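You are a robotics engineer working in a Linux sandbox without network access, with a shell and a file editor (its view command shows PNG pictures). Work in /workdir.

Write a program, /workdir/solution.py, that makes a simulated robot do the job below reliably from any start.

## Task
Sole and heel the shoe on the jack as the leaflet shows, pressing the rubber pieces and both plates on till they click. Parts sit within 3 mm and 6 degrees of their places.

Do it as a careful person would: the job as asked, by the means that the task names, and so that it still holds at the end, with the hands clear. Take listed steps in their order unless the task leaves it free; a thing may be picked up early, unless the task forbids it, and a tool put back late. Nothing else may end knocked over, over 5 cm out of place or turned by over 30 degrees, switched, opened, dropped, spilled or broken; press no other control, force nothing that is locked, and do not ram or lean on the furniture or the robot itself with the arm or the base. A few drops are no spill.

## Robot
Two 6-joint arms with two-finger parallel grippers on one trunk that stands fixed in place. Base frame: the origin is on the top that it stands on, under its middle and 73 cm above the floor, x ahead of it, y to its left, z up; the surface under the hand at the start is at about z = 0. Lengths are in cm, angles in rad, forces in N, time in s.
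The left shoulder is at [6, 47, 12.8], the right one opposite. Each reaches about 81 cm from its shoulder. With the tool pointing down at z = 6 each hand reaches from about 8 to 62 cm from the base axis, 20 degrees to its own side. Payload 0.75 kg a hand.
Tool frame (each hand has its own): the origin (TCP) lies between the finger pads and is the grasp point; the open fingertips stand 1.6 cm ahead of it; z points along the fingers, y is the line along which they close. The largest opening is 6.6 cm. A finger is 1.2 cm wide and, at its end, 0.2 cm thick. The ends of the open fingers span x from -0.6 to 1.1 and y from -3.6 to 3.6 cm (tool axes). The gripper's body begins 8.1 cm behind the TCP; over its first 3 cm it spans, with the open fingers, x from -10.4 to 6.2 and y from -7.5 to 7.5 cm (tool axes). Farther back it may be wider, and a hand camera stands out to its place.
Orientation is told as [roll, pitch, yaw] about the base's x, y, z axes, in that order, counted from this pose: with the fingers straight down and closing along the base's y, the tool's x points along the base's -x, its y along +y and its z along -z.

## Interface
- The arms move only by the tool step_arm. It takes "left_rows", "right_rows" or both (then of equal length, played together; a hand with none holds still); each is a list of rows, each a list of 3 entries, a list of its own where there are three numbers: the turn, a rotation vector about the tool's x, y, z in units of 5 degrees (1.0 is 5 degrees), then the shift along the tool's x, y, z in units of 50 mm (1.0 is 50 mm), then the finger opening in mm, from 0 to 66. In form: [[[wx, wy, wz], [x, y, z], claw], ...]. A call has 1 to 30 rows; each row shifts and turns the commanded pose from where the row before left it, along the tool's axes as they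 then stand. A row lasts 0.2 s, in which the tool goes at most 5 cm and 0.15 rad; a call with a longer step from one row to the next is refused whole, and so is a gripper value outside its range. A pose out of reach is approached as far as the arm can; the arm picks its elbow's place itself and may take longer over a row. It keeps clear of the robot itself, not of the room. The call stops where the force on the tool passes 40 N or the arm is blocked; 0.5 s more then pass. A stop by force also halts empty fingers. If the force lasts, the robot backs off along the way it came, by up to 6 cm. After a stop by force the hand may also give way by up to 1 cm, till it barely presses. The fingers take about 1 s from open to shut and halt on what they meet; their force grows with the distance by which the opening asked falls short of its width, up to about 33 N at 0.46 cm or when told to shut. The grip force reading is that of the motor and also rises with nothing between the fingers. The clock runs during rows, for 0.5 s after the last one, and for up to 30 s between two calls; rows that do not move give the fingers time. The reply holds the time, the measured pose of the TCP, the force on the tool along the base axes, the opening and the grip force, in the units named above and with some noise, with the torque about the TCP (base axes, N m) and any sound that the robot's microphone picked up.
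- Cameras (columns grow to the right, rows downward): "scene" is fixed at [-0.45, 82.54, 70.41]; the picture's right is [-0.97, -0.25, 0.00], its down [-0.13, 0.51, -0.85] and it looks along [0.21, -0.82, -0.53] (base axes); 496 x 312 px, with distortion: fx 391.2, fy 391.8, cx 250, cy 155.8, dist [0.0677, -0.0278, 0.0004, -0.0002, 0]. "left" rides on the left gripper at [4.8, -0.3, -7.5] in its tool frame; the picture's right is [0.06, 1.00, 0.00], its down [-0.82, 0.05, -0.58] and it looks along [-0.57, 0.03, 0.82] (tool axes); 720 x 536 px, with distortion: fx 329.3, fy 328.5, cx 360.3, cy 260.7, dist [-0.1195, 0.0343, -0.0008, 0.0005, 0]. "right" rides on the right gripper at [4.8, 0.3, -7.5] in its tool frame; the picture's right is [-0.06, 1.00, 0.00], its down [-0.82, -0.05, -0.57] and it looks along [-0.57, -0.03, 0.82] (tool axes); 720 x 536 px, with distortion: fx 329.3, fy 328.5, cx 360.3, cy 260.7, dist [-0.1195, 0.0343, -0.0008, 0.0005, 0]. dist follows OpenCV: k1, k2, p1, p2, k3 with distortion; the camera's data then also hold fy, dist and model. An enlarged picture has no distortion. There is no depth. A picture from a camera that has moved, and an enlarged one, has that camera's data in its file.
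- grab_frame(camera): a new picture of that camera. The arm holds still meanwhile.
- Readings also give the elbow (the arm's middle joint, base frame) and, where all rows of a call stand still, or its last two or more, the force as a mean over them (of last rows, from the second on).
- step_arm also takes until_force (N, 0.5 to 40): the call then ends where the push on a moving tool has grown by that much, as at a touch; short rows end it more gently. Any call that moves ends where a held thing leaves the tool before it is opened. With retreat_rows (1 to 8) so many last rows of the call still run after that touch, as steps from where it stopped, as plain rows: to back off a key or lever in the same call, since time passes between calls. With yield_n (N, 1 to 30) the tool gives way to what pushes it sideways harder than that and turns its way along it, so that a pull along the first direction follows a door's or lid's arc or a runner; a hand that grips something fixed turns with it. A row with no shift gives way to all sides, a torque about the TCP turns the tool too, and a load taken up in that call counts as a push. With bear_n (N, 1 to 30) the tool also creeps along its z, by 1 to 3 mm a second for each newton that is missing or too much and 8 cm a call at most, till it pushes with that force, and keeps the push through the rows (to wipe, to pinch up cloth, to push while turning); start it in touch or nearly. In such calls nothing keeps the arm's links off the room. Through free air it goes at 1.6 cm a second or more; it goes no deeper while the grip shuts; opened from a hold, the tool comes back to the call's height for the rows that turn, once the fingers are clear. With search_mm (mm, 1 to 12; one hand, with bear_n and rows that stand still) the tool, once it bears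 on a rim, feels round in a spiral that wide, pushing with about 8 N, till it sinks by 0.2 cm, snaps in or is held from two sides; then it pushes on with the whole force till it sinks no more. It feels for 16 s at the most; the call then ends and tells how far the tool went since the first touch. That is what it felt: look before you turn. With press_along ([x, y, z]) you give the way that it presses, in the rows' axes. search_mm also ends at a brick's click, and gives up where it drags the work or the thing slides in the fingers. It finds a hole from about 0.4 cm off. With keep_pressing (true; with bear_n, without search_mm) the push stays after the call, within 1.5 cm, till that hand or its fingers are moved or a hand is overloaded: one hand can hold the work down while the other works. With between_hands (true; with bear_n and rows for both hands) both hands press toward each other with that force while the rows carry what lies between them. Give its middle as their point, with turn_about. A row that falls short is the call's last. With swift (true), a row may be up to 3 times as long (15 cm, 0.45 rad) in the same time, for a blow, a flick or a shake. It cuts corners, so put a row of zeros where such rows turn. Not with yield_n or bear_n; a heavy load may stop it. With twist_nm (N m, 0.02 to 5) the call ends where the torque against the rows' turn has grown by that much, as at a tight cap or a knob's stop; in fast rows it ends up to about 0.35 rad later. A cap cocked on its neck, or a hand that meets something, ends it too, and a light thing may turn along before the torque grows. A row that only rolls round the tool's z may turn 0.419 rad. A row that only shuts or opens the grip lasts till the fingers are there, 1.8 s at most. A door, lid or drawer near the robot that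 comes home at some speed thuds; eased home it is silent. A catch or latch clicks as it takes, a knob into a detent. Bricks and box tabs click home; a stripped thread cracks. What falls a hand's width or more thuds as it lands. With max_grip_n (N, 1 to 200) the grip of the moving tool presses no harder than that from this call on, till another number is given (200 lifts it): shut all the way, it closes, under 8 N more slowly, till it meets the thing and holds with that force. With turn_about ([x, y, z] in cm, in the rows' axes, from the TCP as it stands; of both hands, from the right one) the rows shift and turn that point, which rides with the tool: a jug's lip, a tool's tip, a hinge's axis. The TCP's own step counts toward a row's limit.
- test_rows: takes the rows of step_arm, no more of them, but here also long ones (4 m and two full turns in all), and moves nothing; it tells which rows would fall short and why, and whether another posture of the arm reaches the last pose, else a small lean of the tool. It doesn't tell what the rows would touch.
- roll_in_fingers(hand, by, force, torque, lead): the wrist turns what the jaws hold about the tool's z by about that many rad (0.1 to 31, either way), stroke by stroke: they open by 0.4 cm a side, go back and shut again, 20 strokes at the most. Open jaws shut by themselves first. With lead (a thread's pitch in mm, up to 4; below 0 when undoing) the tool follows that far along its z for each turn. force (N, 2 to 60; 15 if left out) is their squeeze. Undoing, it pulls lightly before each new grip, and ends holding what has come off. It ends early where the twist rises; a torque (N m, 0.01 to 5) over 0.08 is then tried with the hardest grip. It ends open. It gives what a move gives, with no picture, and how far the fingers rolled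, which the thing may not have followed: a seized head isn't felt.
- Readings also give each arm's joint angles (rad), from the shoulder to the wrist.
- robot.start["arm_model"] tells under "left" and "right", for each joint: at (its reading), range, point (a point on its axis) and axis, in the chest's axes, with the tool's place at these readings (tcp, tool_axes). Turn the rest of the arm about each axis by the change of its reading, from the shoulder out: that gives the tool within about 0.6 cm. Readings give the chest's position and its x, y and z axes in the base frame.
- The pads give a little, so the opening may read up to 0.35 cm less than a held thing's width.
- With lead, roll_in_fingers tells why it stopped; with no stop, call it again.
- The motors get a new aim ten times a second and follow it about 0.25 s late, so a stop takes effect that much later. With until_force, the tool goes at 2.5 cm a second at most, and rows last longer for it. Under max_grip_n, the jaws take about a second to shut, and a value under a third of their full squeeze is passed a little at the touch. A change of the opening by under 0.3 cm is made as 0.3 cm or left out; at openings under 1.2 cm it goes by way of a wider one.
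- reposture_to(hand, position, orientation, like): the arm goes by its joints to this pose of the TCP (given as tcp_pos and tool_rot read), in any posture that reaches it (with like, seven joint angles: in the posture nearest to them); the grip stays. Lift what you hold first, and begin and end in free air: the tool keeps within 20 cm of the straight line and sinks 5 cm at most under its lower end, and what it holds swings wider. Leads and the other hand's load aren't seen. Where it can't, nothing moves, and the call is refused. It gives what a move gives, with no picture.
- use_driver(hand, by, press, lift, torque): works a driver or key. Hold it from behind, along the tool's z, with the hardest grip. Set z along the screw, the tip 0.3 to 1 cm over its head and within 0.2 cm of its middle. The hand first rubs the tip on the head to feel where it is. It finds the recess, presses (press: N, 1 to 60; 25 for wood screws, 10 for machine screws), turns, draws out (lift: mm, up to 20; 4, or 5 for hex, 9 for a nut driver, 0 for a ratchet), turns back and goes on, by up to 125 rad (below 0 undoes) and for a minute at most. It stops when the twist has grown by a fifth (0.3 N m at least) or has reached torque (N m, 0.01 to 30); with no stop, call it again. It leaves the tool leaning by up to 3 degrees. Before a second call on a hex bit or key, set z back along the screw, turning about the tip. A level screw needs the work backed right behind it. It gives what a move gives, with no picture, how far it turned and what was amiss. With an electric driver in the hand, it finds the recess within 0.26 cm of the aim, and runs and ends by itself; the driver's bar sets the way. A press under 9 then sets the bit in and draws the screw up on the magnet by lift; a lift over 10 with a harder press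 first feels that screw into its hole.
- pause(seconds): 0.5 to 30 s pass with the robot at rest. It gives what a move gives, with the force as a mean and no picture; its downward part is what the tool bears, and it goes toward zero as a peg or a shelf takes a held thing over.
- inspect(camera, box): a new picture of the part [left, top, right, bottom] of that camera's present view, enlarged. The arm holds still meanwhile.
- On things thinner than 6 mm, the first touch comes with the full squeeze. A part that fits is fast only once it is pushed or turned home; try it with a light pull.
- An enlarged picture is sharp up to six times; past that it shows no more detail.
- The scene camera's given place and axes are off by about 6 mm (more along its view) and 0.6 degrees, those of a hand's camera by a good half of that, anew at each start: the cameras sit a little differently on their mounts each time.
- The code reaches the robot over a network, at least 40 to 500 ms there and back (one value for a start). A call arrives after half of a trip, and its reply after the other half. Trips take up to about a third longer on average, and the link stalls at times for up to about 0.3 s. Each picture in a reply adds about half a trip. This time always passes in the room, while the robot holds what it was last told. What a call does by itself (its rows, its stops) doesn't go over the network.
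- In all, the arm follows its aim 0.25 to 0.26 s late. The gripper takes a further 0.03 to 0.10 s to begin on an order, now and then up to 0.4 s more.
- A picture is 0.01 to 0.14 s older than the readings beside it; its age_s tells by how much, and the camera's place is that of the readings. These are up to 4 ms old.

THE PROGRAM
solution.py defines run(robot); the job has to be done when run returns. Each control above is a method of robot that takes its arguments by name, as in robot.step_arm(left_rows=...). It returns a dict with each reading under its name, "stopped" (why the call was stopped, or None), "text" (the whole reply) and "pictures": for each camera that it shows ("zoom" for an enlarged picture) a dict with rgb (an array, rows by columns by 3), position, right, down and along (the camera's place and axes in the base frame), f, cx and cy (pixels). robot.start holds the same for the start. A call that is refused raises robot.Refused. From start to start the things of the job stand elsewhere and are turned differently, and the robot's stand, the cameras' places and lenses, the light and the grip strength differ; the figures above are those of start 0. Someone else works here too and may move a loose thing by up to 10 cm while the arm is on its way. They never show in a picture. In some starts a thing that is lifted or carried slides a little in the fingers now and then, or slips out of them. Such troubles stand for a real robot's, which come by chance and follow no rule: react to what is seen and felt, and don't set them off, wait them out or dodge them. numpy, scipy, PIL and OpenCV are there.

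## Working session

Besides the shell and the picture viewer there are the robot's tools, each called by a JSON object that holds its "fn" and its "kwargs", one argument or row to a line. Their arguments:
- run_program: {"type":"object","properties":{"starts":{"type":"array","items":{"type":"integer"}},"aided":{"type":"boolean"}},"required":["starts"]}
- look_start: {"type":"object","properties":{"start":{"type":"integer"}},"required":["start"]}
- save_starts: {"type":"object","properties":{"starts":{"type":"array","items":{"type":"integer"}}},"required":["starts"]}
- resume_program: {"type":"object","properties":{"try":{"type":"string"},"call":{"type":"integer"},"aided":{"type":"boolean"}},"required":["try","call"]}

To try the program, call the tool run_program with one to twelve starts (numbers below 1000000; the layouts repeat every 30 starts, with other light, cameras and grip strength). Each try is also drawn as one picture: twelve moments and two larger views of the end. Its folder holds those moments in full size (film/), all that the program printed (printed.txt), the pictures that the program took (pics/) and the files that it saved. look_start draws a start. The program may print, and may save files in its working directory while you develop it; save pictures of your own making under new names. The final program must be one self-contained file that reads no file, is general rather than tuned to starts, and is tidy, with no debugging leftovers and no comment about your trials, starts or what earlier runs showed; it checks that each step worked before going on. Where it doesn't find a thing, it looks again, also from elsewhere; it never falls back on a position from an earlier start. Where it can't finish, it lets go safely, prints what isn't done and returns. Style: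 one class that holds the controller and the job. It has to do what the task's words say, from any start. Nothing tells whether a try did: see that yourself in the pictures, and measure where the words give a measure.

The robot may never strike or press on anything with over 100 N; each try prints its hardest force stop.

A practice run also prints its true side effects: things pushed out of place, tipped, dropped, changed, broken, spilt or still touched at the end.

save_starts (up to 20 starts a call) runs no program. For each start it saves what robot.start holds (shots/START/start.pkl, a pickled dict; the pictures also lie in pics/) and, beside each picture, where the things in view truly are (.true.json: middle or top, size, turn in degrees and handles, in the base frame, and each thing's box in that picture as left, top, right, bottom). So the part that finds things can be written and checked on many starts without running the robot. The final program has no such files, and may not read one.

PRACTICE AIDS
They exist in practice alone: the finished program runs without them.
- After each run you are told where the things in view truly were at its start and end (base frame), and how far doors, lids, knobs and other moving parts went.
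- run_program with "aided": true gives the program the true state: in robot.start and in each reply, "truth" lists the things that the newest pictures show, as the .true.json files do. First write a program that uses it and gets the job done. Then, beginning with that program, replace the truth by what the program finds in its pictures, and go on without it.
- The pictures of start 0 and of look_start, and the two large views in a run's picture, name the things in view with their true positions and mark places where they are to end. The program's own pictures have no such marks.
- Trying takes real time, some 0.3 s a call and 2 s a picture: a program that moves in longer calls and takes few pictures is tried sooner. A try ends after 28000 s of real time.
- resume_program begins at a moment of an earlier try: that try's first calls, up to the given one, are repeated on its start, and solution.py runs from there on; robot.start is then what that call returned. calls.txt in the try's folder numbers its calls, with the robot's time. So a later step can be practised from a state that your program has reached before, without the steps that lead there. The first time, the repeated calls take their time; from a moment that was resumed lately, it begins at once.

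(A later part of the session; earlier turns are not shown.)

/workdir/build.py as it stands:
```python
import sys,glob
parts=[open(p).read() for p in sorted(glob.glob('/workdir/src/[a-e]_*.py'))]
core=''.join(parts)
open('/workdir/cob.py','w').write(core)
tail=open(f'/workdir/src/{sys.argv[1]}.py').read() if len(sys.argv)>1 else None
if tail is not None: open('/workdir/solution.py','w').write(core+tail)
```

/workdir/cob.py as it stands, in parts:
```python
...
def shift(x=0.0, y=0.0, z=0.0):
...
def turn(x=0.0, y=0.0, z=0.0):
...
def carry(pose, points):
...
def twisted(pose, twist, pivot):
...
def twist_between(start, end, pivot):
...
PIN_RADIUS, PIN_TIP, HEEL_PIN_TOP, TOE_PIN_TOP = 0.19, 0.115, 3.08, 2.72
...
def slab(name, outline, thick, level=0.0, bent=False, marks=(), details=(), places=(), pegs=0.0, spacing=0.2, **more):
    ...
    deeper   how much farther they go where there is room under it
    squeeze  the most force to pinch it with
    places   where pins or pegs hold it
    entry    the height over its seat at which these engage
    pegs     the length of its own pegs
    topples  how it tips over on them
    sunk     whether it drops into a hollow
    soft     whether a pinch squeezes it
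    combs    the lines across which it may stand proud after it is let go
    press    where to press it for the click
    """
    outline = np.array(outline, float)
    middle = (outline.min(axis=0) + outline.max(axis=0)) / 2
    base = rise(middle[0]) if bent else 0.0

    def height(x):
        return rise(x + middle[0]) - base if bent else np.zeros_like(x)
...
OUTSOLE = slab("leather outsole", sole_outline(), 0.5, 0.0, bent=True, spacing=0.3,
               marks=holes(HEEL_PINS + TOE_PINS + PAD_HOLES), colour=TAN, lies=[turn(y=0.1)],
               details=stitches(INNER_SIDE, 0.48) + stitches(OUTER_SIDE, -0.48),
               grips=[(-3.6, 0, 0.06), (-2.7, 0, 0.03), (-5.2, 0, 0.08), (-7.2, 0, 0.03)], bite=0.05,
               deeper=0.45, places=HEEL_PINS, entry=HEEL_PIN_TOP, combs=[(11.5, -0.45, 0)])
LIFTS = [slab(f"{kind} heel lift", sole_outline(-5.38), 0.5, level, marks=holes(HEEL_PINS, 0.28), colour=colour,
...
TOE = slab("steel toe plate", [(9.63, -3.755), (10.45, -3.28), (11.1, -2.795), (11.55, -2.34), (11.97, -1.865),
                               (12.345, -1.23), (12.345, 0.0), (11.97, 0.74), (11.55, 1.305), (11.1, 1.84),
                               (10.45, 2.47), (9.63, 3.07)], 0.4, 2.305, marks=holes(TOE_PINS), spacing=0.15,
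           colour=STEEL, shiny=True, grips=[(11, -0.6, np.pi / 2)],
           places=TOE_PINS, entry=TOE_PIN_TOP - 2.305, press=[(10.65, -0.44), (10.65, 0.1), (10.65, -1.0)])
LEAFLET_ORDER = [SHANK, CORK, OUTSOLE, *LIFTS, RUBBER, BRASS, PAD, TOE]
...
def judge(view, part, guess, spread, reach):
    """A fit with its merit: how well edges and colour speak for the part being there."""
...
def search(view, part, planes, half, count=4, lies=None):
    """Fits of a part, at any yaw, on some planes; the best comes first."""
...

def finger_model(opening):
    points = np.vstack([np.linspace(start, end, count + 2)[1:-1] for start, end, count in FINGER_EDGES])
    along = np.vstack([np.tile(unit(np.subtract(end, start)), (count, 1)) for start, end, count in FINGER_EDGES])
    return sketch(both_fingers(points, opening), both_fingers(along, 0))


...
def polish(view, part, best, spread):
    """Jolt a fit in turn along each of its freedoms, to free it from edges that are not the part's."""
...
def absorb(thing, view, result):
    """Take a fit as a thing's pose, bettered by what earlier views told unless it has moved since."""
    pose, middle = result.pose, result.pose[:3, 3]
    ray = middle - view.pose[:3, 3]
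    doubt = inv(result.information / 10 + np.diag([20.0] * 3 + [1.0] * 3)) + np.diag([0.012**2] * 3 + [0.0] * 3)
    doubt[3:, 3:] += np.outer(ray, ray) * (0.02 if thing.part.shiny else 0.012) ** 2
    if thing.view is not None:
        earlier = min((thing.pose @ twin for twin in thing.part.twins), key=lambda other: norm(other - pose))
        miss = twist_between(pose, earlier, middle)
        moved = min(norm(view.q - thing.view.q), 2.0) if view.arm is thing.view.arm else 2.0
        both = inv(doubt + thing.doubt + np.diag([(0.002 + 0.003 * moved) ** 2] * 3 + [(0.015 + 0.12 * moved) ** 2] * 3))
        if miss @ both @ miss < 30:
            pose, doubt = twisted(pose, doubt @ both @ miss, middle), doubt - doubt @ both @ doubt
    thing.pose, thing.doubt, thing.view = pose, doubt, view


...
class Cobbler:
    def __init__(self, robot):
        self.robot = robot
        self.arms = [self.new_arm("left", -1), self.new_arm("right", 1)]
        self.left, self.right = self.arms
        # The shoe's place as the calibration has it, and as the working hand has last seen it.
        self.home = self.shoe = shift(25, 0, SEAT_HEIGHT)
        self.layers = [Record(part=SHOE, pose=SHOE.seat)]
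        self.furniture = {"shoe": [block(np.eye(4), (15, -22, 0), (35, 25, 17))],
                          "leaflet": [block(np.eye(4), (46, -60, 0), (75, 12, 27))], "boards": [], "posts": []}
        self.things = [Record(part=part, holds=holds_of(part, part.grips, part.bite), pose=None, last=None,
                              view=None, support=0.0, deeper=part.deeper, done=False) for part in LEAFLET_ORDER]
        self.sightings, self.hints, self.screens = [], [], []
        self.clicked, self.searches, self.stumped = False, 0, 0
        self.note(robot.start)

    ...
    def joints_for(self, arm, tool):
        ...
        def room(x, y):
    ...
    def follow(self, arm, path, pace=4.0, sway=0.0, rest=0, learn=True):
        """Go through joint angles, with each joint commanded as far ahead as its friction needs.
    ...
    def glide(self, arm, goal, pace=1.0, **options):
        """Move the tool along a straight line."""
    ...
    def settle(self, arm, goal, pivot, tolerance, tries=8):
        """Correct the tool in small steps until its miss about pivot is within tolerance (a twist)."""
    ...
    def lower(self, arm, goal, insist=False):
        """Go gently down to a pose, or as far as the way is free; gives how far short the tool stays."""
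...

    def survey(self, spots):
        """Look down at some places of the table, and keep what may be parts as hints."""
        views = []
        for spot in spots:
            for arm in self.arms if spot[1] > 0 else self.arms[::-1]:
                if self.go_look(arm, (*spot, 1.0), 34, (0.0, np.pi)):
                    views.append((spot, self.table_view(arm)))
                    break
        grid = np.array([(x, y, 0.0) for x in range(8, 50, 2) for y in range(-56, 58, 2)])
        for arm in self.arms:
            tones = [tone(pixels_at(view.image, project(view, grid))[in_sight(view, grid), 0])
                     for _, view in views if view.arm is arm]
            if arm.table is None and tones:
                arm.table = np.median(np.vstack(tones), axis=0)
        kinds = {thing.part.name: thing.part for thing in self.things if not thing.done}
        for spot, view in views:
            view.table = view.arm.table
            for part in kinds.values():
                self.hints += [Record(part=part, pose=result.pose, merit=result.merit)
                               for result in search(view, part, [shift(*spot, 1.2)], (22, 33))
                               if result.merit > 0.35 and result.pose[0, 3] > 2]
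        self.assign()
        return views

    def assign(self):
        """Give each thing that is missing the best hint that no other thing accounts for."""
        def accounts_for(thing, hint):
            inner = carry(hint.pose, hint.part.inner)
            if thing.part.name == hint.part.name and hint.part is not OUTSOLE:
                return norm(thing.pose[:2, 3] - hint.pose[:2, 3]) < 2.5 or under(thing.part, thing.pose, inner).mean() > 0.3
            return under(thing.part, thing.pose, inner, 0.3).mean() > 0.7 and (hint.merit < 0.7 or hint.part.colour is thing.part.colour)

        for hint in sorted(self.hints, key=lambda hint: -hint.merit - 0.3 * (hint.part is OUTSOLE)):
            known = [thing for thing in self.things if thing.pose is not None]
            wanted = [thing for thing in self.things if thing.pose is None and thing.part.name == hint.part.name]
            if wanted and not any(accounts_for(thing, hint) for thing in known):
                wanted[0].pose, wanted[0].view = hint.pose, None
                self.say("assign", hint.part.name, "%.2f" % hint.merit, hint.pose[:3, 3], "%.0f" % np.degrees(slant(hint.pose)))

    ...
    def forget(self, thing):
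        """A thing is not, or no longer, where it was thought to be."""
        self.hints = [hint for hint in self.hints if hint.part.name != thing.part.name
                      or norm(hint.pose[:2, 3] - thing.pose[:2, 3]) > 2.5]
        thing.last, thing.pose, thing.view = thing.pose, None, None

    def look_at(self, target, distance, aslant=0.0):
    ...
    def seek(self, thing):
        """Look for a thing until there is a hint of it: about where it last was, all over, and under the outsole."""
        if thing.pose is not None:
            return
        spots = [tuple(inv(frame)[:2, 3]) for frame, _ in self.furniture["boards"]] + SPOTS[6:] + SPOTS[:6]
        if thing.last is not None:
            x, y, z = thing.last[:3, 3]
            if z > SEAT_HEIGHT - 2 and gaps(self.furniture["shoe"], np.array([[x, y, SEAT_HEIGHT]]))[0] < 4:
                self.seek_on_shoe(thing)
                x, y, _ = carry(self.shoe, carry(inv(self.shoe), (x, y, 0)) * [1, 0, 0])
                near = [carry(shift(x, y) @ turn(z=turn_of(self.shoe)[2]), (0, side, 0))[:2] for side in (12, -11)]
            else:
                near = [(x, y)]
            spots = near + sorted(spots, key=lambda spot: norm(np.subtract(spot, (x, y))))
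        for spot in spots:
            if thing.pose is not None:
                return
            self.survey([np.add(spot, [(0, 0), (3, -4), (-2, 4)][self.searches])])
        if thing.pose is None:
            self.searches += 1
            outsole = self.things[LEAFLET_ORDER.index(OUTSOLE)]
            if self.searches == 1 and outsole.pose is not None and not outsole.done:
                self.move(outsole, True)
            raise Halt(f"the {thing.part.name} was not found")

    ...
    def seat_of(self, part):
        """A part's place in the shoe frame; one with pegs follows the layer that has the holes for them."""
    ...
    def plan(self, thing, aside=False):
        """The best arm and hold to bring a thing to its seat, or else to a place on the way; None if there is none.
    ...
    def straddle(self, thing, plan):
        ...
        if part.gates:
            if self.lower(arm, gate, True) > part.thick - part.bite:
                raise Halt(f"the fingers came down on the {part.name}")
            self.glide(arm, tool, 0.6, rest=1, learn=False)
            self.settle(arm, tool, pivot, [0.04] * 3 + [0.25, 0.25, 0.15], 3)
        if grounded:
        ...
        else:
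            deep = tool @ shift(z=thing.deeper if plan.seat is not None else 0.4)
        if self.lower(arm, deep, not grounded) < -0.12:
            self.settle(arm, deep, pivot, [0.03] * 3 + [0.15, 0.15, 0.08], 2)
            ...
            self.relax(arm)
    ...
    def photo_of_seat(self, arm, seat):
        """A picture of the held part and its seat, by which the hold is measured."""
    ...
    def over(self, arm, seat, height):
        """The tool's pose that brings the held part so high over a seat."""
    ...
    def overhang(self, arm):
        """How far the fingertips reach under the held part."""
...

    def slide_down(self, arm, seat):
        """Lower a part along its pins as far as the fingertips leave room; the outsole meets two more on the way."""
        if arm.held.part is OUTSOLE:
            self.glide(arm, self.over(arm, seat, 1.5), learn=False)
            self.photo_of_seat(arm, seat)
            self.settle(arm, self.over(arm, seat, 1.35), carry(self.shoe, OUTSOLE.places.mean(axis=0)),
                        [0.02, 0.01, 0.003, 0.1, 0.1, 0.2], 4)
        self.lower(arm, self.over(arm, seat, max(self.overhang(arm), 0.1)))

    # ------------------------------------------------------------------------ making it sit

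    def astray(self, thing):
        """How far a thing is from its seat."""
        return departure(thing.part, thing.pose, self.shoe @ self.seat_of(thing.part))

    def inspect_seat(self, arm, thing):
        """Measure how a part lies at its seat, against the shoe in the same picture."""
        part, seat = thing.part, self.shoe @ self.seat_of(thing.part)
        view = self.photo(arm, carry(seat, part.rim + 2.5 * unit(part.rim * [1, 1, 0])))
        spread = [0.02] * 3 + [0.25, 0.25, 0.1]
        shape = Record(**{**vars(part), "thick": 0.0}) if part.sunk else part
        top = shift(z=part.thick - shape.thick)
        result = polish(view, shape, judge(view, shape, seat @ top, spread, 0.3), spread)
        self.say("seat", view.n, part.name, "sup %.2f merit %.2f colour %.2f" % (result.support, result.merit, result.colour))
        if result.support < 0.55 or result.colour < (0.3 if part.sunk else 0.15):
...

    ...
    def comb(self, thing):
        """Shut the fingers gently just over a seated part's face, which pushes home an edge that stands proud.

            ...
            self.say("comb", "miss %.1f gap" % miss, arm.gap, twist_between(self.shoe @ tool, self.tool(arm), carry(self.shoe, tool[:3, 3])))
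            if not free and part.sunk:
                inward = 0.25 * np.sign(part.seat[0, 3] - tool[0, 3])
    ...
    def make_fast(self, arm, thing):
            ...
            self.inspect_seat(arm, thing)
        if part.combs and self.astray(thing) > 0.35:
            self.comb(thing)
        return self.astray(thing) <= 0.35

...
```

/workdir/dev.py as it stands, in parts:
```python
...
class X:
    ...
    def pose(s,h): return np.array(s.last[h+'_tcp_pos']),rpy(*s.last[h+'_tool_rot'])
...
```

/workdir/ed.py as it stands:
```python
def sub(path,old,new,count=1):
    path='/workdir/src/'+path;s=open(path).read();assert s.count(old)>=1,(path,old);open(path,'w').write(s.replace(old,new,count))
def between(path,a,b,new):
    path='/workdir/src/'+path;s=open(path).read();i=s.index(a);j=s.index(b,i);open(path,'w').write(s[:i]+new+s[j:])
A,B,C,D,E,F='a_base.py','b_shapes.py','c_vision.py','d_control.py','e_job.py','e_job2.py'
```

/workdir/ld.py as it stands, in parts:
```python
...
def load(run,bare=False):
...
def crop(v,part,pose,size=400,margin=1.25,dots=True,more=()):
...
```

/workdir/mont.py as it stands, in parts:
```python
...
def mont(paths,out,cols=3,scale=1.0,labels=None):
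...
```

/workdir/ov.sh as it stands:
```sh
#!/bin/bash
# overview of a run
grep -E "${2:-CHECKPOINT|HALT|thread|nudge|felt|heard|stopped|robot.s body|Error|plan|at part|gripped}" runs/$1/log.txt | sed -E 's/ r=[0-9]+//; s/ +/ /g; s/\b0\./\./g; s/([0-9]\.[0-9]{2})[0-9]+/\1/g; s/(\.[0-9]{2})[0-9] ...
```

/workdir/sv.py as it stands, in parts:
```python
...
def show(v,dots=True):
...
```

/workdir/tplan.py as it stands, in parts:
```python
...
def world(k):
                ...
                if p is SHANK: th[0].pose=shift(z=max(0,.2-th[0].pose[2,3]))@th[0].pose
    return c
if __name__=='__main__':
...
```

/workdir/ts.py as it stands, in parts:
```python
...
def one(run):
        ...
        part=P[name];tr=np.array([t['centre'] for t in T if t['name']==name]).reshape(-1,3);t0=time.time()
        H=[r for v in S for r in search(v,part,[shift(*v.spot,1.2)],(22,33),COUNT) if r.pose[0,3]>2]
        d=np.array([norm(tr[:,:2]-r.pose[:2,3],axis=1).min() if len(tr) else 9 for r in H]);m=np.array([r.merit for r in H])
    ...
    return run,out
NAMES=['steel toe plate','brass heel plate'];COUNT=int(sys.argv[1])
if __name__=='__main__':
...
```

View /workdir/v/a.png

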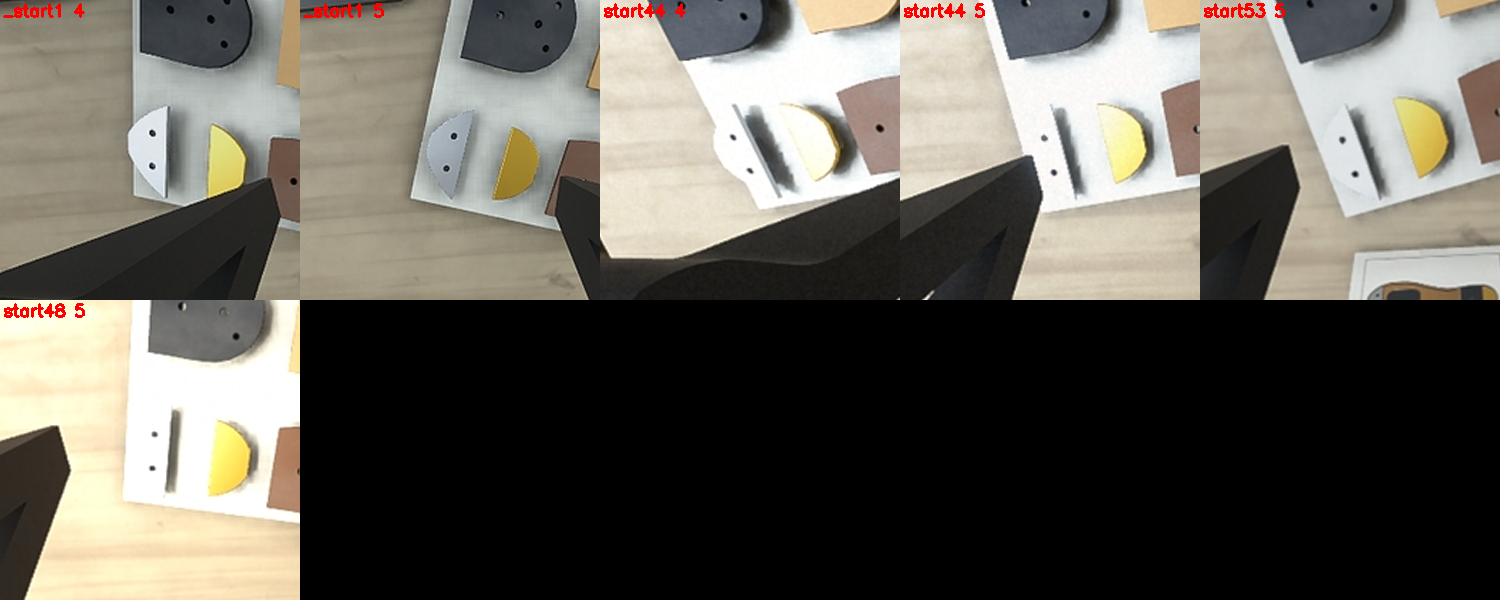

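```bash
cd /workdir; cat > e2.py <<'EOF'
from ed import *
sub(C,'def finger_model(','''def search_by_holes(view, part, plane):
    """Fits of a part wherever two dark spots lie as far apart as its holes: on white, little else of it may show."""
    radius = int(0.55 * view.f / norm(plane[:3, 3] - view.pose[:3, 3])) + 1
    ring = cv2.circle(np.zeros((2 * radius + 1,) * 2, np.uint8), (radius, radius), radius, 1)
    grey = view.image.sum(axis=2)
    spots = (grey < 0.7 * cv2.erode(grey, ring)) & (view.hidden == 0)
    places = (cv2.connectedComponentsWithStats(spots.astype(np.uint8))[3][1:] - view.centre) / view.f
    rays = np.c_[places, np.ones(len(places))] @ view.pose[:3, :3].T
    points = view.pose[:3, 3] + rays * (plane[2, 3] - view.pose[2, 3]) / np.minimum(rays[:, 2:], -0.1)

    def frame(a, b):
        return shift(*(a + b) / 2) @ turn(z=np.arctan2(*(b - a)[1::-1]))

    own = carry(inv(part.seat), part.places) + [0, 0, part.thick]
    for a, b in itertools.permutations(points, 2):
        if abs(norm(a - b) - norm(own[0] - own[1])) < 0.25:
            result = judge(view, part, frame(a, b) @ inv(frame(*own)), [0.03] * 3 + [0.15] * 3, 0.2)
            result.merit = (0.6 + 0.4 * result.support) * min(result.colour / 0.15, 1)
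            yield result


def finger_model(''')
sub(E,'def survey(self, spots):','def survey(self, spots, least=0.35):')
sub(E,'''            view.table = view.arm.table
            for part in kinds.values():
                self.hints += [Record(part=part, pose=result.pose, merit=result.merit)
                               for result in search(view, part, [shift(*spot, 1.2)], (22, 33))
                               if result.merit > 0.35 and result.pose[0, 3] > 2]
        self.assign()''','''            view.table, plane = view.arm.table, shift(*spot, 1.2)
            for part in kinds.values():
                results = search(view, part, [plane], (22, 33), 8 if part.shiny else 4)
                results += search_by_holes(view, part, plane) if part is TOE else []
                self.hints += [Record(part=part, pose=result.pose, merit=result.merit) for result in results
                               if result.pose[0, 3] > 2 and abs(result.pose[1, 3]) < 65]
        self.assign(least)''')
sub(E,'def assign(self):','def assign(self, least):')
sub(E,'''            if wanted and not any(accounts_for(thing, hint) for thing in known):
                wanted[0].pose, wanted[0].view = hint.pose, None''','''            if wanted and hint.merit > least and not any(accounts_for(thing, hint) for thing in known):
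                wanted[0].pose, wanted[0].view, wanted[0].sure = hint.pose, None, hint.merit > 0.72''')
sub(D,'''view=None, support=0.0, deeper=part.deeper, done=False) for part in LEAFLET_ORDER]''','''sure=False, looked=[], view=None, support=0.0, deeper=part.deeper, done=False)
                       for part in LEAFLET_ORDER]''')
sub(F,'''where it was thought to be."""''','''where it was thought to be; only a sure place tells where to seek it."""''')
sub(F,'''        thing.last, thing.pose, thing.view = thing.pose, None, None
''','''        if thing.sure:
            thing.last, thing.looked = thing.pose, []
        thing.pose, thing.view = None, None
''')
sub(C,'thing.pose, thing.doubt, thing.view = pose, doubt, view','thing.pose, thing.doubt, thing.view, thing.sure = pose, doubt, view, True')
sub(F,'''            if thing.pose is not None:
                return
            self.survey([np.add(spot, [(0, 0), (3, -4), (-2, 4)][self.searches])])
        if thing.pose is None:
            self.searches += 1
''','''            if thing.pose is None and all(norm(np.subtract(spot, other)) > 3 for other in thing.looked):
                thing.looked.append(spot)
                self.survey([np.add(spot, [(0, 0), (3, -4), (-2, 4)][self.searches])], 0.55 - 0.1 * self.searches)
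        if thing.pose is None:
            self.searches, thing.looked = self.searches + 1, []
''')
# outsole
sub(B,'entry=HEEL_PIN_TOP, combs=[(11.5, -0.45, 0)])','entry=HEEL_PIN_TOP)')
sub(B,'combs    the lines across which it may stand proud after it is let go','combs    the lines across which it may stand proud of that hollow')
sub(F,'''        if part.combs and self.astray(thing) > 0.35:
            self.comb(thing)
        return self.astray(thing) <= 0.35''','''        return self.astray(thing) < 0.45''')
sub(F,'if not free and part.sunk:','if not free:')
sub(F,'''        result = polish(view, shape, judge(view, shape, seat @ top, spread, 0.3), spread)
''','''        results = [judge(view, shape, guess @ top, spread, 0.3) for guess in (seat, thing.pose)]
        result = polish(view, shape, max(results, key=lambda result: result.merit), spread)
''')
between(F,'    def slide_down(','    # ------------------------------------------------------------------------ making it sit','''    def slide_down(self, arm, seat):
        """Lower a part along its pins as far as the fingertips leave room.

        The outsole meets two more pins on the way, and is waggled so that its toe drops onto them.
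        """
        whole = arm.held.part is OUTSOLE
        if whole:
            self.glide(arm, self.over(arm, seat, 1.5), learn=False)
            self.photo_of_seat(arm, seat)
            self.settle(arm, self.over(arm, seat, 1.35), carry(self.shoe, OUTSOLE.places.mean(axis=0)),
                        [0.02, 0.01, 0.003, 0.1, 0.1, 0.2], 4)
        tool = self.over(arm, seat, max(self.overhang(arm), 0.1))
        self.lower(arm, tool)
        if whole:
            heel, now = carry(self.shoe, OUTSOLE.places.mean(axis=0)), self.tool(arm)
            angles = 0.03 * np.sin(np.linspace(0, 2 * np.pi, 17))
            path = np.array([self.joints_for(arm, twisted(tool, np.r_[0, 0, angle, 0, 0, 0], heel)) for angle in angles])
            self.follow(arm, path + arm.q - self.joints_for(arm, now), rest=1, learn=False)
            self.say("   waggled", twist_between(tool, now, heel), twist_between(tool, self.tool(arm), heel))

''')
sub(F,'''            deep = tool @ shift(z=thing.deeper if plan.seat is not None else 0.4)
''','''            room = thing.pose[2, 3] - (self.shoe @ self.seat_of(part))[2, 3] if self.astray(thing) < 4 else np.inf
            deep = tool @ shift(z=min(thing.deeper if plan.seat is not None else 0.4, max(room - 0.15, 0)))
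''')
EOF
PYTHONPATH=. python e2.py; python build.py x_first; python - <<'EOF'
s=open('/workdir/ts.py').read()
s=s.replace("H=[r for v in S for r in search(v,part,[shift(*v.spot,1.2)],(22,33),COUNT) if r.pose[0,3]>2]","H=[r for v in S for r in search_by_holes(v,part,shift(*v.spot,1.2)) if r.pose[0,3]>2]").replace(",'brass heel plate']","]")
open('/workdir/t2.py','w').write(s)
EOF
timeout 500 python t2.py 4; grep -h "examine.*toe" runs/03[45]*/log.txt | sed -E 's/.*merit//; s/\[.*\]//' | tr '\n' ';' | cut -c1-1200
```

```text
031_start1 toe 0.00(0)/0.96 0s
031_start14 toe 0.95(2)/0.65 0s
032_start14 toe 0.96(2)/0.65 0s
032_start3 toe 0.92(4)/0.03 0s
033_start44 toe 0.83(4)/0.01 0s
033_start53 toe 0.89(2)/0.03 0s
034_start44 toe 0.84(4)/0.02 0s
034_start53 toe 0.90(2)/0.64 0s
035_start30 toe 0.94(4)/0.01 0s
035_start48 toe 0.73(2)/0.03 0s
036_start37 toe 0.89(4)/0.02 0s
036_start60 toe 0.95(4)/0.02 0s
 0.23 sup 0.30 seen 1.00  slant 13.5; 0.22 sup 0.28 seen 1.00  slant 12.9; 0.22 sup 0.29 seen 1.00  slant 6.9; 0.23 sup 0.31 seen 1.00  slant 15.2; 0.22 sup 0.28 seen 1.00  slant 26.5; 0.23 sup 0.30 seen 1.00  slant 10.7; 0.23 sup 0.30 seen 1.00  slant 19.7; 0.24 sup 0.30 seen 1.00  slant 15.3; 0.87 sup 0.89 seen 1.00  slant 3.1; 0.73 sup 0.82 seen 1.00  slant 3.0; 0.74 sup 0.82 seen 1.00  slant 1.2; 0.74 sup 0.83 seen 1.00  slant 1.4; 0.18 sup 0.22 seen 1.00  slant 5.9; 0.84 sup 0.84 seen 1.00  slant 2.9; 0.71 sup 0.76 seen 1.00  slant 2.9; 0.77 sup 0.82 seen 1.00  slant 1.7; 0.75 sup 0.82 seen 1.00  slant 2.1; 0.71 sup 0.73 seen 1.00  slant 2.9; 0.64 sup 0.83 seen 1.00  slant 1.7; 0.79 sup 0.81 seen 1.00  slant 0.9; 0.72 sup 0.74 seen 1.00  slant 2.5; 0.78 sup 0.79 seen 1.00  slant 3.6; 0.75 sup 0.82 seen 1.00  slant 3.0; 0.74 sup 0.76 seen 1.00  slant 2.1; 0.74 sup 0.77 seen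 1.00  slant 1.8; 0.86 sup 0.87 seen 1.00  slant 5.2; 0.70 sup 0.77 seen 1.00  slant 3.8; 0.73 sup 0.80 seen 1.00  slant 1.7; 0.77 sup 0.83 seen 1.00  slant 1.9; 0.45 sup 0.46 seen 1.00  slant 12.0; 0.41 sup 0.45 seen 0.94  slant 8.4; 0.80 sup 0.87 seen 1.00  slant 3.1; 0.76 sup 0.79 seen 1.00  slant 2.7; 0.7
```

```bash
cd /workdir; grep -H "examine.*toe" runs/03[45]*/log.txt | awk '{for(i=1;i<=NF;i++) if($i=="merit") m=$(i+1); if (m<0.7 && m>0.3) print}' | cut -c1-150; cat > t.py <<'EOF'
from ld import *
from mont import mont
import re
ims=[];L=[]
for run in ('035_start48','034_start44'):
    V,st=load(run)
    for l in open(f'runs/{run}/log.txt'):
        m=re.search(r'examine (\d+) steel toe plate merit ([\d.]+).*\[(.*)\]',l)
        if m and float(m[2])>.3 and (float(m[2])<.72 or len(ims)%5==0) and len(ims)<12:
            v=V[int(m[1])];p=shift(*map(float,m[3].split()));ims.append(crop(v,TOE,p,350,1.7,False));L.append(m[1]+' '+m[2])
mont(ims,'v/a.png',4,1,L)
EOF
python t.py
```

```text
runs/034_start53/log.txt:[729 t=1083 r=2204] examine 168 steel toe plate merit 0.64 sup 0.83 seen 1.00 [ 31.355 -49.459   1.748] slant 1.7
runs/035_start30/log.txt:[654 t=1205 r=2194] examine 123 steel toe plate merit 0.45 sup 0.46 seen 1.00 [ 32.827 -46.701   1.222] slant 12.0
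runs/035_start30/log.txt:[656 t=1209 r=2201] examine 124 steel toe plate merit 0.41 sup 0.45 seen 0.94 [ 33.063 -46.412   0.974] slant 8.4
runs/035_start30/log.txt:[708 t=1293 r=2338] examine 134 steel toe plate merit 0.64 sup 0.78 seen 1.00 [ 34.009 -45.529   1.768] slant 18.5
runs/035_start30/log.txt:[712 t=1298 r=2350] examine 136 steel toe plate merit 0.57 sup 0.78 seen 0.92 [ 34.028 -45.503   1.78 ] slant 17.5
runs/035_start30/log.txt:[719 t=1309 r=2371] examine 137 steel toe plate merit 0.57 sup 0.77 seen 0.94 [ 34.106 -45.469   1.82 ] slant 17.9
runs/035_start30/log.txt:[735 t=1331 r=2410] examine 138 steel toe plate merit 0.45 sup 0.54 seen 1.00 [ 34.539 -45.281   3.58 ] slant 55.1
runs/035_start30/log.txt:[737 t=1334 r=2418] examine 139 steel toe plate merit 0.34 sup 0.41 seen 1.00 [ 32.392 -44.496   3.615] slant 20.5
runs/035_start48/log.txt:[831 t=1519 r=3417] examine 178 steel toe plate merit 0.67 sup 0.81 seen 1.00 [ 31.285 -48.386   1.805] slant 3.4
runs/035_start48/log.txt:[856 t=1596 r=3557] examine 183 steel toe plate merit 0.66 sup 0.82 seen 1.00 [ 31.257 -48.447   1.732] slant 3.0
runs/035_start48/log.txt:[867 t=1618 r=3592] examine 184 steel toe plate merit 0.68 sup 0.84 seen 1.00 [ 31.339 -48.384   1.685] slant 4.8
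```

View /workdir/v/a.png

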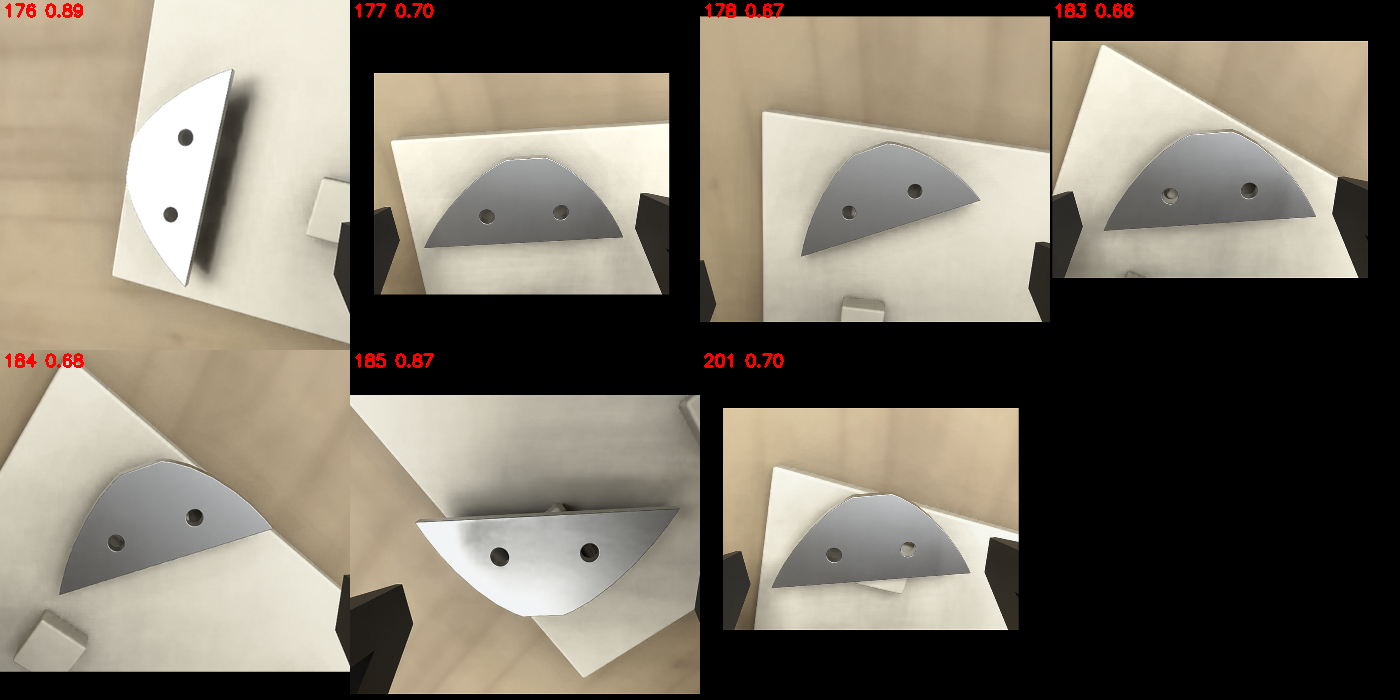

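```bash
cd /workdir; sed -i 's/^    return c$/    for t in c.things: t.sure=True\n    return c/' tplan.py; (timeout 500 python smoke.py 9 & timeout 500 python smoke.py 18; wait)
```

```text
9 ok ['the steel shank cannot be brought to its place as it is held'] 87s
18 ok ['the steel shank cannot be brought to its place as it is held'] 117s
```

{"fn": "run_program", "kwargs": {
  "starts": [90,78]
}}

```text
start 90: the program ran to its end; ended at 972 s after 572 calls; force stops 0; side effects: none; picture: runs/037_start90/film.png
truly, at the start (base frame, cm): steel shank middle [40.0, 4.9, 0.3], turned -137.0 degrees; cork filler middle [28.2, 26.1, 2.0], turned -73.0 degrees; leather outsole middle [12.9, 15.5, 1.2], turned 155.0 degrees; brown heel lift middle [25.0, -25.0, 2.1], turned -101.0 degrees; tan heel lift middle [34.2, -26.8, 2.1], turned -101.0 degrees; brown heel lift middle [32.4, -35.8, 2.1], turned -101.0 degrees; tan heel lift middle [23.2, -34.0, 2.1], turned -101.0 degrees; rubber heel piece middle [21.4, -43.0, 2.1], turned -101.0 degrees; brass heel plate middle [31.1, -42.3, 1.8], turned -101.0 degrees; steel toe plate middle [30.1, -47.9, 2.0], turned -101.0 degrees; rubber grip pad middle [30.9, 17.3, 1.8], turned -73.0 degrees; heel parts board middle [27.7, -35.1, 0.9], turned -101.0 degrees; lasted shoe middle [27.5, -6.0, 10.3], turned -90.0 degrees; leaflet middle [57.0, -24.6, 13.3], turned -93.0 degrees; sole parts board middle [22.0, 25.8, 1.8], turned -73.0 degrees
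truly, at the end (base frame, cm): steel shank middle [27.8, -4.1, 13.9], turned -91.0 degrees; cork filler middle [27.3, -11.9, 14.8], turned -91.0 degrees; leather outsole middle [27.4, -6.0, 14.4], turned -91.0 degrees; brown heel lift middle [27.5, 2.9, 14.0], turned -92.0 degrees; tan heel lift middle [27.5, 2.9, 14.5], turned -93.0 degrees; brown heel lift middle [27.5, 2.9, 15.0], turned -93.0 degrees; tan heel lift middle [27.6, 2.9, 15.5], turned -92.0 degrees; rubber heel piece middle [27.6, 2.9, 16.1], turned -91.0 degrees; brass heel plate middle [27.6, 4.9, 16.3], turned -91.0 degrees; steel toe plate middle [26.9, -17.0, 15.7], turned -91.0 degrees; rubber grip pad middle [27.3, -11.7, 15.5], turned -91.0 degrees; heel parts board middle [27.7, -35.1, 0.9], turned -101.0 degrees; sole parts board middle [21.9, 25.9, 1.8], turned -73.0 degrees; leaflet middle [57.0, -24.6, 13.3], turned -93.0 degrees
finished

start 78: the program ran to its end; ended at 1081 s after 612 calls; force stops 0; side effects: none; picture: runs/037_start78/film.png
truly, at the start (base frame, cm): steel shank middle [39.0, 46.1, 0.3], turned 11.0 degrees; cork filler middle [37.0, 27.5, 2.0], turned -91.0 degrees; leather outsole middle [43.1, 16.8, 1.5], turned 131.0 degrees; brown heel lift middle [26.1, -25.4, 2.1], turned -101.0 degrees; tan heel lift middle [35.4, -27.2, 2.1], turned -101.0 degrees; brown heel lift middle [33.6, -36.3, 2.1], turned -101.0 degrees; tan heel lift middle [24.4, -34.5, 2.1], turned -101.0 degrees; rubber heel piece middle [22.7, -43.5, 2.1], turned -101.0 degrees; brass heel plate middle [32.4, -42.7, 1.8], turned -101.0 degrees; steel toe plate middle [31.4, -48.4, 2.0], turned -101.0 degrees; rubber grip pad middle [37.0, 18.3, 1.8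], turned -90.0 degrees; lasted shoe middle [27.5, -1.0, 10.3], turned -90.0 degrees; sole parts board middle [31.0, 29.0, 1.8], turned -90.0 degrees; heel parts board middle [29.0, -35.6, 0.9], turned -101.0 degrees; leaflet middle [62.1, -23.1, 13.3], turned -93.0 degrees
truly, at the end (base frame, cm): steel shank middle [27.9, 0.9, 13.9], turned 90.0 degrees; cork filler middle [27.3, -6.8, 14.8], turned 90.0 degrees; leather outsole middle [27.5, -1.0, 14.4], turned -90.0 degrees; brown heel lift middle [27.5, 7.9, 14.0], turned -91.0 degrees; tan heel lift middle [27.5, 7.9, 15.5], turned -90.0 degrees; brown heel lift middle [27.5, 7.9, 15.0], turned -90.0 degrees; rubber heel piece middle [27.5, 8.0, 16.1], turned -92.0 degrees; steel toe plate middle [27.0, -12.0, 15.7], turned -90.0 degrees; rubber grip pad middle [27.4, -6.6, 15.5], turned -90.0 degrees; heel parts board middle [29.0, -35.6, 0.9], turned -101.0 degrees; sole parts board middle [31.0, 29.0, 1.8], turned -90.0 degrees
finished
```

View /workdir/runs/037_start78/film.png

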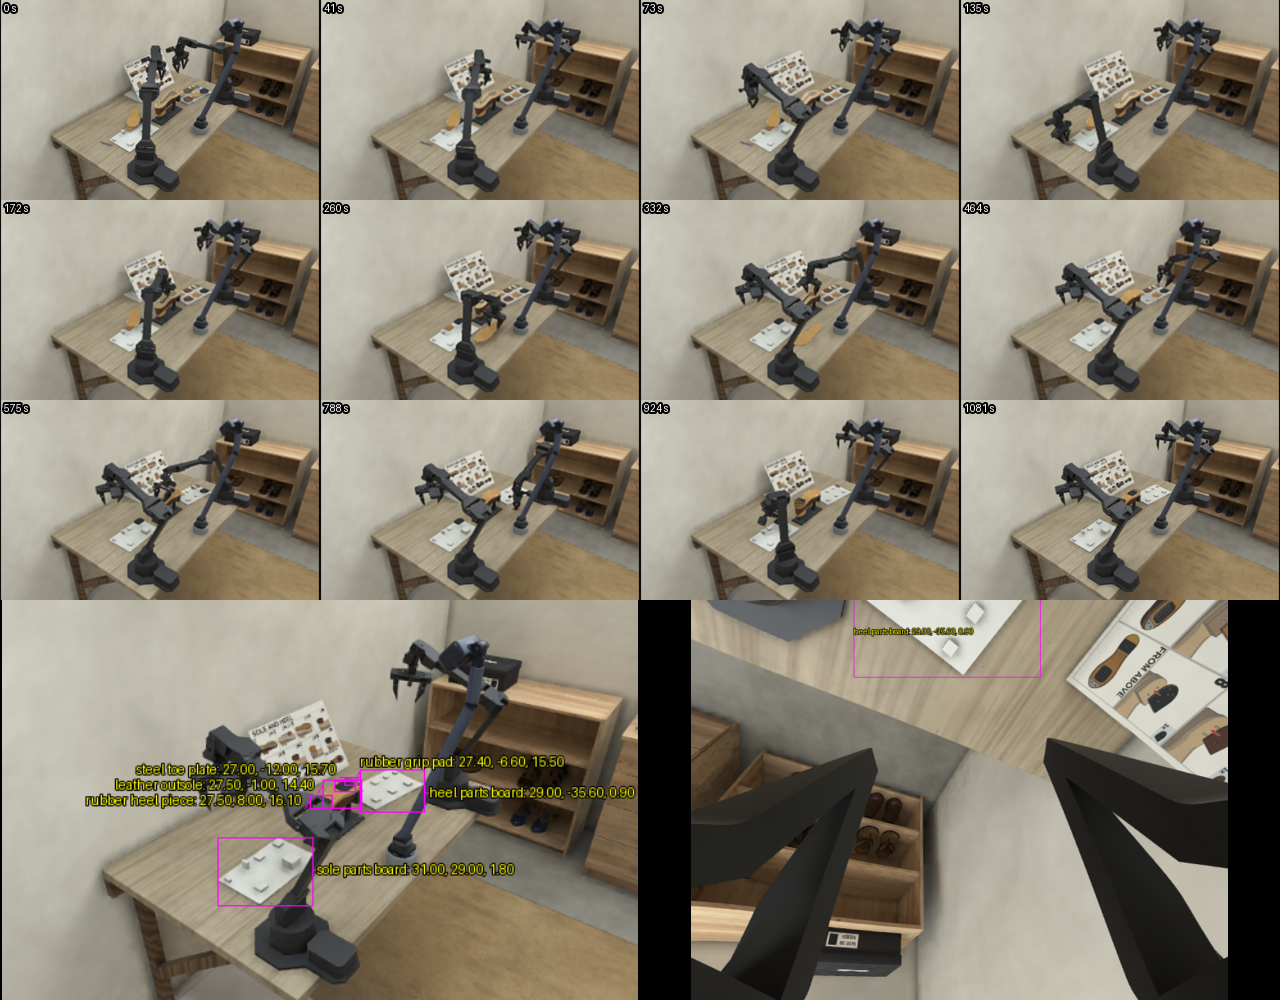

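```bash
cd /workdir; cp -r src src_v5; for s in 90 78; do ./ov.sh 037_start$s "HALT|CHECK|plan|nudge|thread|waggled|heard" 132 | sed -E 's/^\[([0-9]+) t=([0-9.]+)\]/\2/; s/array//; s/entry.*oh/oh/'; echo; done
```

```text
85 CHECKPOINT 40 steel shank
85 plan steel shank left cost 1.00 tilt 7 [.13 -. .07] w 1.40 
163 CHECKPOINT 85 cork filler
163 plan cork filler left cost 1.25 tilt 34 [.38 -. .38] w 4.79 
238 CHECKPOINT 132 leather outsole
238 plan leather outsole left cost 1.74 tilt 7 [-7.35 .00 -1.42] w 6.09 ('via', ([12.76, 13.33, 1.42]), True)
277 plan leather outsole left cost .14 tilt 0 [-3.63 .28 -1.18] w 5.60 
328 thread [. .] miss 1.7 oh -.05 [.01 .03 2.51 .01 .04 2.50] [5.9 -13.2 -.3]
339 waggled [.00 . -.00 .01 .00 -.09] [-.00 -.00 -.00 .01 .00 -.12]
344 CHECKPOINT 187 brown heel lift
344 plan brown heel lift right cost .27 tilt 21 [.15 . .27] w 6.16 
386 thread [. .] miss 1.0 oh .20 [-.06 -.01 2.18 -.06 -.00 2.17] [1.5 2.5 3.8]
394 CHECKPOINT 218 tan heel lift
394 plan tan heel lift right cost .26 tilt 14 [.22 . .21] w 6.16 
429 thread [. .] miss 1.0 oh .12 [-.04 .04 .97 -.04 .04 1.00] [8.6 19.1 3.8]
437 CHECKPOINT 246 brown heel lift
437 plan brown heel lift right cost .31 tilt 14 [.22 . .21] w 6.16 
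482 thread [. .] miss .8 oh .31 [-.02 .03 1.31 -.02 .03 1.30] [6.9 13.7 5.3]
491 CHECKPOINT 283 tan heel lift
491 plan tan heel lift right cost .59 tilt 14 [.22 . .21] w 6.16 
533 thread [. .] miss 1.3 oh .35 [-.04 .01 .54 -.04 .00 .52] [6.9 14.8 3.1]
541 CHECKPOINT 318 rubber heel piece
546 nudge right [. . -1.2 . . .] cost 1.83 opening 3.9 [.27 -.27 -.92]
562 nudged [.00 -.00 -1.19 .33 -.02 .05] [8.4 -.6 4.3]
564 plan rubber heel piece right cost 1.59 tilt 7 [.64 . .21] w 6.16 ('via', ([13., -28., .]), False)
600 plan rubber heel piece right cost .30 tilt 21 [.15 . .32] w 6.16 
638 thread [.5 .] miss .7 oh -.05 [.46 .04 .63 .46 .04 .58] [7.8 11.2 6.9]
645 thread [.01 -.02] miss .6 oh -.06 [-.09 .04 .24 -.09 .04 .22] [6.7 16.6 4.6]
 [395 t=680.3] step_arm ['heard: snap']
683 CHECKPOINT 397 brass heel plate
683 plan brass heel plate right cost 1.56 tilt 0 [. -. .1] w 2.63 ('via', ([13. , -12. , .4]), False)
722 plan brass heel plate left cost 1.14 tilt 14 [. .26 .21] w 2.63 
735 plan brass heel plate left cost .37 tilt 7 [. .15 .16] w 2.63 
795 thread [.5 .] miss 1.0 oh -.23 [.61 -.00 .36 .59 -.00 .36] [-.4 -1.9 16.2]
805 thread [-.05 .00] miss 1.0 oh -.22 [.02 .05 .08 .02 .05 .04] [.6 -.7 12.1]
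 [468 t=818.1] step_arm ['heard: snap']
820 CHECKPOINT 470 rubber grip pad
820 plan rubber grip pad left cost .86 tilt 34 [.25 . .38] w 5.38 
863 thread [.5 .] miss .7 oh .16 [.60 -.00 .43 .60 . .48] [3.1 -8.1 .5]
876 thread [-.05 .00] miss .7 oh .15 [-.04 -.09 .16 -.04 -.11 .18] [-7.4 18.5 -.6]
 [519 t=902.0] step_arm ['heard: snap']
904 CHECKPOINT 521 steel toe plate
904 plan steel toe plate right cost .59 tilt 0 [. -.25 .1] w 2.71 
940 thread [.5 .] miss .6 oh .09 [.39 .03 .34 .40 .03 .36] [-.6 -1.9 18.2]
953 thread [.05 -.01] miss .7 oh .11 [.01 .03 .18 .01 .03 .17] [7.5 10.1 7.3]
 [567 t=964.4] step_arm ['heard: snap']
967 CHECKPOINT 569 end

93 CHECKPOINT 41 steel shank
93 plan steel shank left cost .65 tilt 7 [-.15 -. -.02] w 1.40 
120 plan steel shank left cost .70 tilt 0 [.01 -. -.02] w 1.40 
188 CHECKPOINT 90 cork filler
188 plan cork filler left cost 2.34 tilt 0 [. -. .1] w 5.79 ('via', ([13., 8., .]), False)
202 HALT the cork filler is not where it was
208 plan cork filler left cost 1.30 tilt 21 [.76 -. .27] w 4.79 
219 plan leather outsole left cost 1.49 tilt 14 [-3.92 .26 -1.15] w 5.60 ('via', ([13. , 16. , 1.00]), False)
267 plan cork filler left cost .90 tilt 28 [.36 -. .33] w 4.79 
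340 CHECKPOINT 160 leather outsole
340 plan leather outsole left cost .32 tilt 0 [-2.72 .34 -.87] w 5.87 
393 thread [. .] miss .6 oh .14 [-.01 -.02 2.47 -.01 -.02 2.47] [.9 -2.9 4.9]
404 waggled [.00 .00 -.00 -.01 -.00 .04] [. .00 -.00 -.03 .07 -.01]
409 CHECKPOINT 197 brown heel lift
409 plan brown heel lift right cost .46 tilt 28 [.12 . .33] w 6.16 
449 thread [. .] miss .7 oh .22 [-.11 -.05 2.01 -.11 -.05 1.99] [.7 1.6 4.6]
457 CHECKPOINT 226 tan heel lift
457 plan tan heel lift right cost .51 tilt 28 [.12 . .33] w 6.16 
501 thread [. .] miss 1.8 oh .13 [-.00 -.01 1.63 -.00 -.02 1.63] [6.4 10.2 4.5]
509 CHECKPOINT 260 brown heel lift
509 plan brown heel lift right cost .50 tilt 28 [.12 . .33] w 6.16 
552 thread [. .] miss .7 oh .33 [-.01 .11 1.57 -.01 .13 1.55] [7.4 12.3 5.8]
566 thread [.00 -.10] miss .8 oh .33 [-.07 -.18 1.71 -.07 -.16 1.66] [8.8 15.4 6.3]
575 thread [.04 -.03] miss .8 oh .33 [.09 .09 1.06 .09 .08 1.06] [2.2 2. 4.4]
582 CHECKPOINT 311 tan heel lift
582 plan tan heel lift right cost .48 tilt 28 [.12 . .33] w 6.16 
626 thread [. .] miss .6 oh .12 [-.02 -.01 .80 -.02 -.01 .77] [8.1 13.4 3.5]
635 CHECKPOINT 346 rubber heel piece
640 nudge right [. . 1.2 . . .] cost .39 opening 4.3 [. . -1.]
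659 nudged [.00 -.01 1.19 .11 .29 -.02] [-.8 3.7 12.5]
661 plan rubber heel piece right cost .45 tilt 28 [.12 . .38] w 6.16 
698 thread [.5 .] miss .9 oh .11 [.51 .01 .58 .51 .00 .54] [1.7 3.4 11.1]
710 thread [-.00 -.00] miss .8 oh .12 [-.12 .04 .57 -.12 .04 .57] [4.9 8.1 14.9]
722 thread [.09 -.02] miss .5 oh .12 [.10 .03 .25 .10 .03 .24] [-2.3 -1.8 2.3]
 [413 t=749.7] step_arm ['heard: snap']
752 CHECKPOINT 415 brass heel plate
752 plan brass heel plate right cost 1.70 tilt 0 [. -. .1] w 2.63 ('via', ([13. , -16. , .4]), False)
794 plan brass heel plate right cost 1.62 tilt 14 [-. -.26 .21] w 2.63 ('via', ([13. , 12. , .4]), False)
807 plan brass heel plate left cost .77 tilt 14 [. .26 .21] w 2.63 
866 thread [.5 .] miss .7 oh -.02 [.66 .07 .46 .64 .07 .48] [4.6 -12.6 9.2]
875 thread [-.07 -.03] miss .7 oh -.05 [-.05 .06 .30 -.05 .06 .32] [-1.2 -1.7 7.8]
884 thread [-.01 -.10] miss .9 oh -.05 [.00 -.06 .06 .00 -.06 .05] [1.4 -1.8 8.2]
 [498 t=905.1] step_arm ['heard: snap']
908 CHECKPOINT 500 rubber grip pad
913 HALT the rubber grip pad is not where it was
919 plan rubber grip pad left cost .44 tilt 28 [.23 -. .33] w 5.38 
956 thread [.5 .] miss .8 oh .09 [.66 .11 .31 .66 .13 .26] [3.7 -5.6 9.7]
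965 thread [-.08 -.06] miss .7 oh .10 [.06 -.01 .20 .06 .00 .19] [4.5 -9.2 14.5]
 [550 t=990.2] step_arm ['heard: snap']
993 CHECKPOINT 552 steel toe plate
993 plan steel toe plate right cost .57 tilt 0 [. -.25 .1] w 2.71 
1032 thread [.5 .] miss .4 oh .07 [.45 .05 .27 .44 .05 .23] [-.3 -1.4 12.9]
1047 thread [.02 -.02] miss 1.0 oh .16 [-.04 .05 .44 -.05 .05 .44] [4.1 2.8 18.5]
1057 thread [.09 -.09] miss .7 oh .17 [.03 -.19 .19 .03 -.19 .18] [3. 4.3 17.4]
 [607 t=1073.2] step_arm ['heard: snap']
1076 CHECKPOINT 609 end
```

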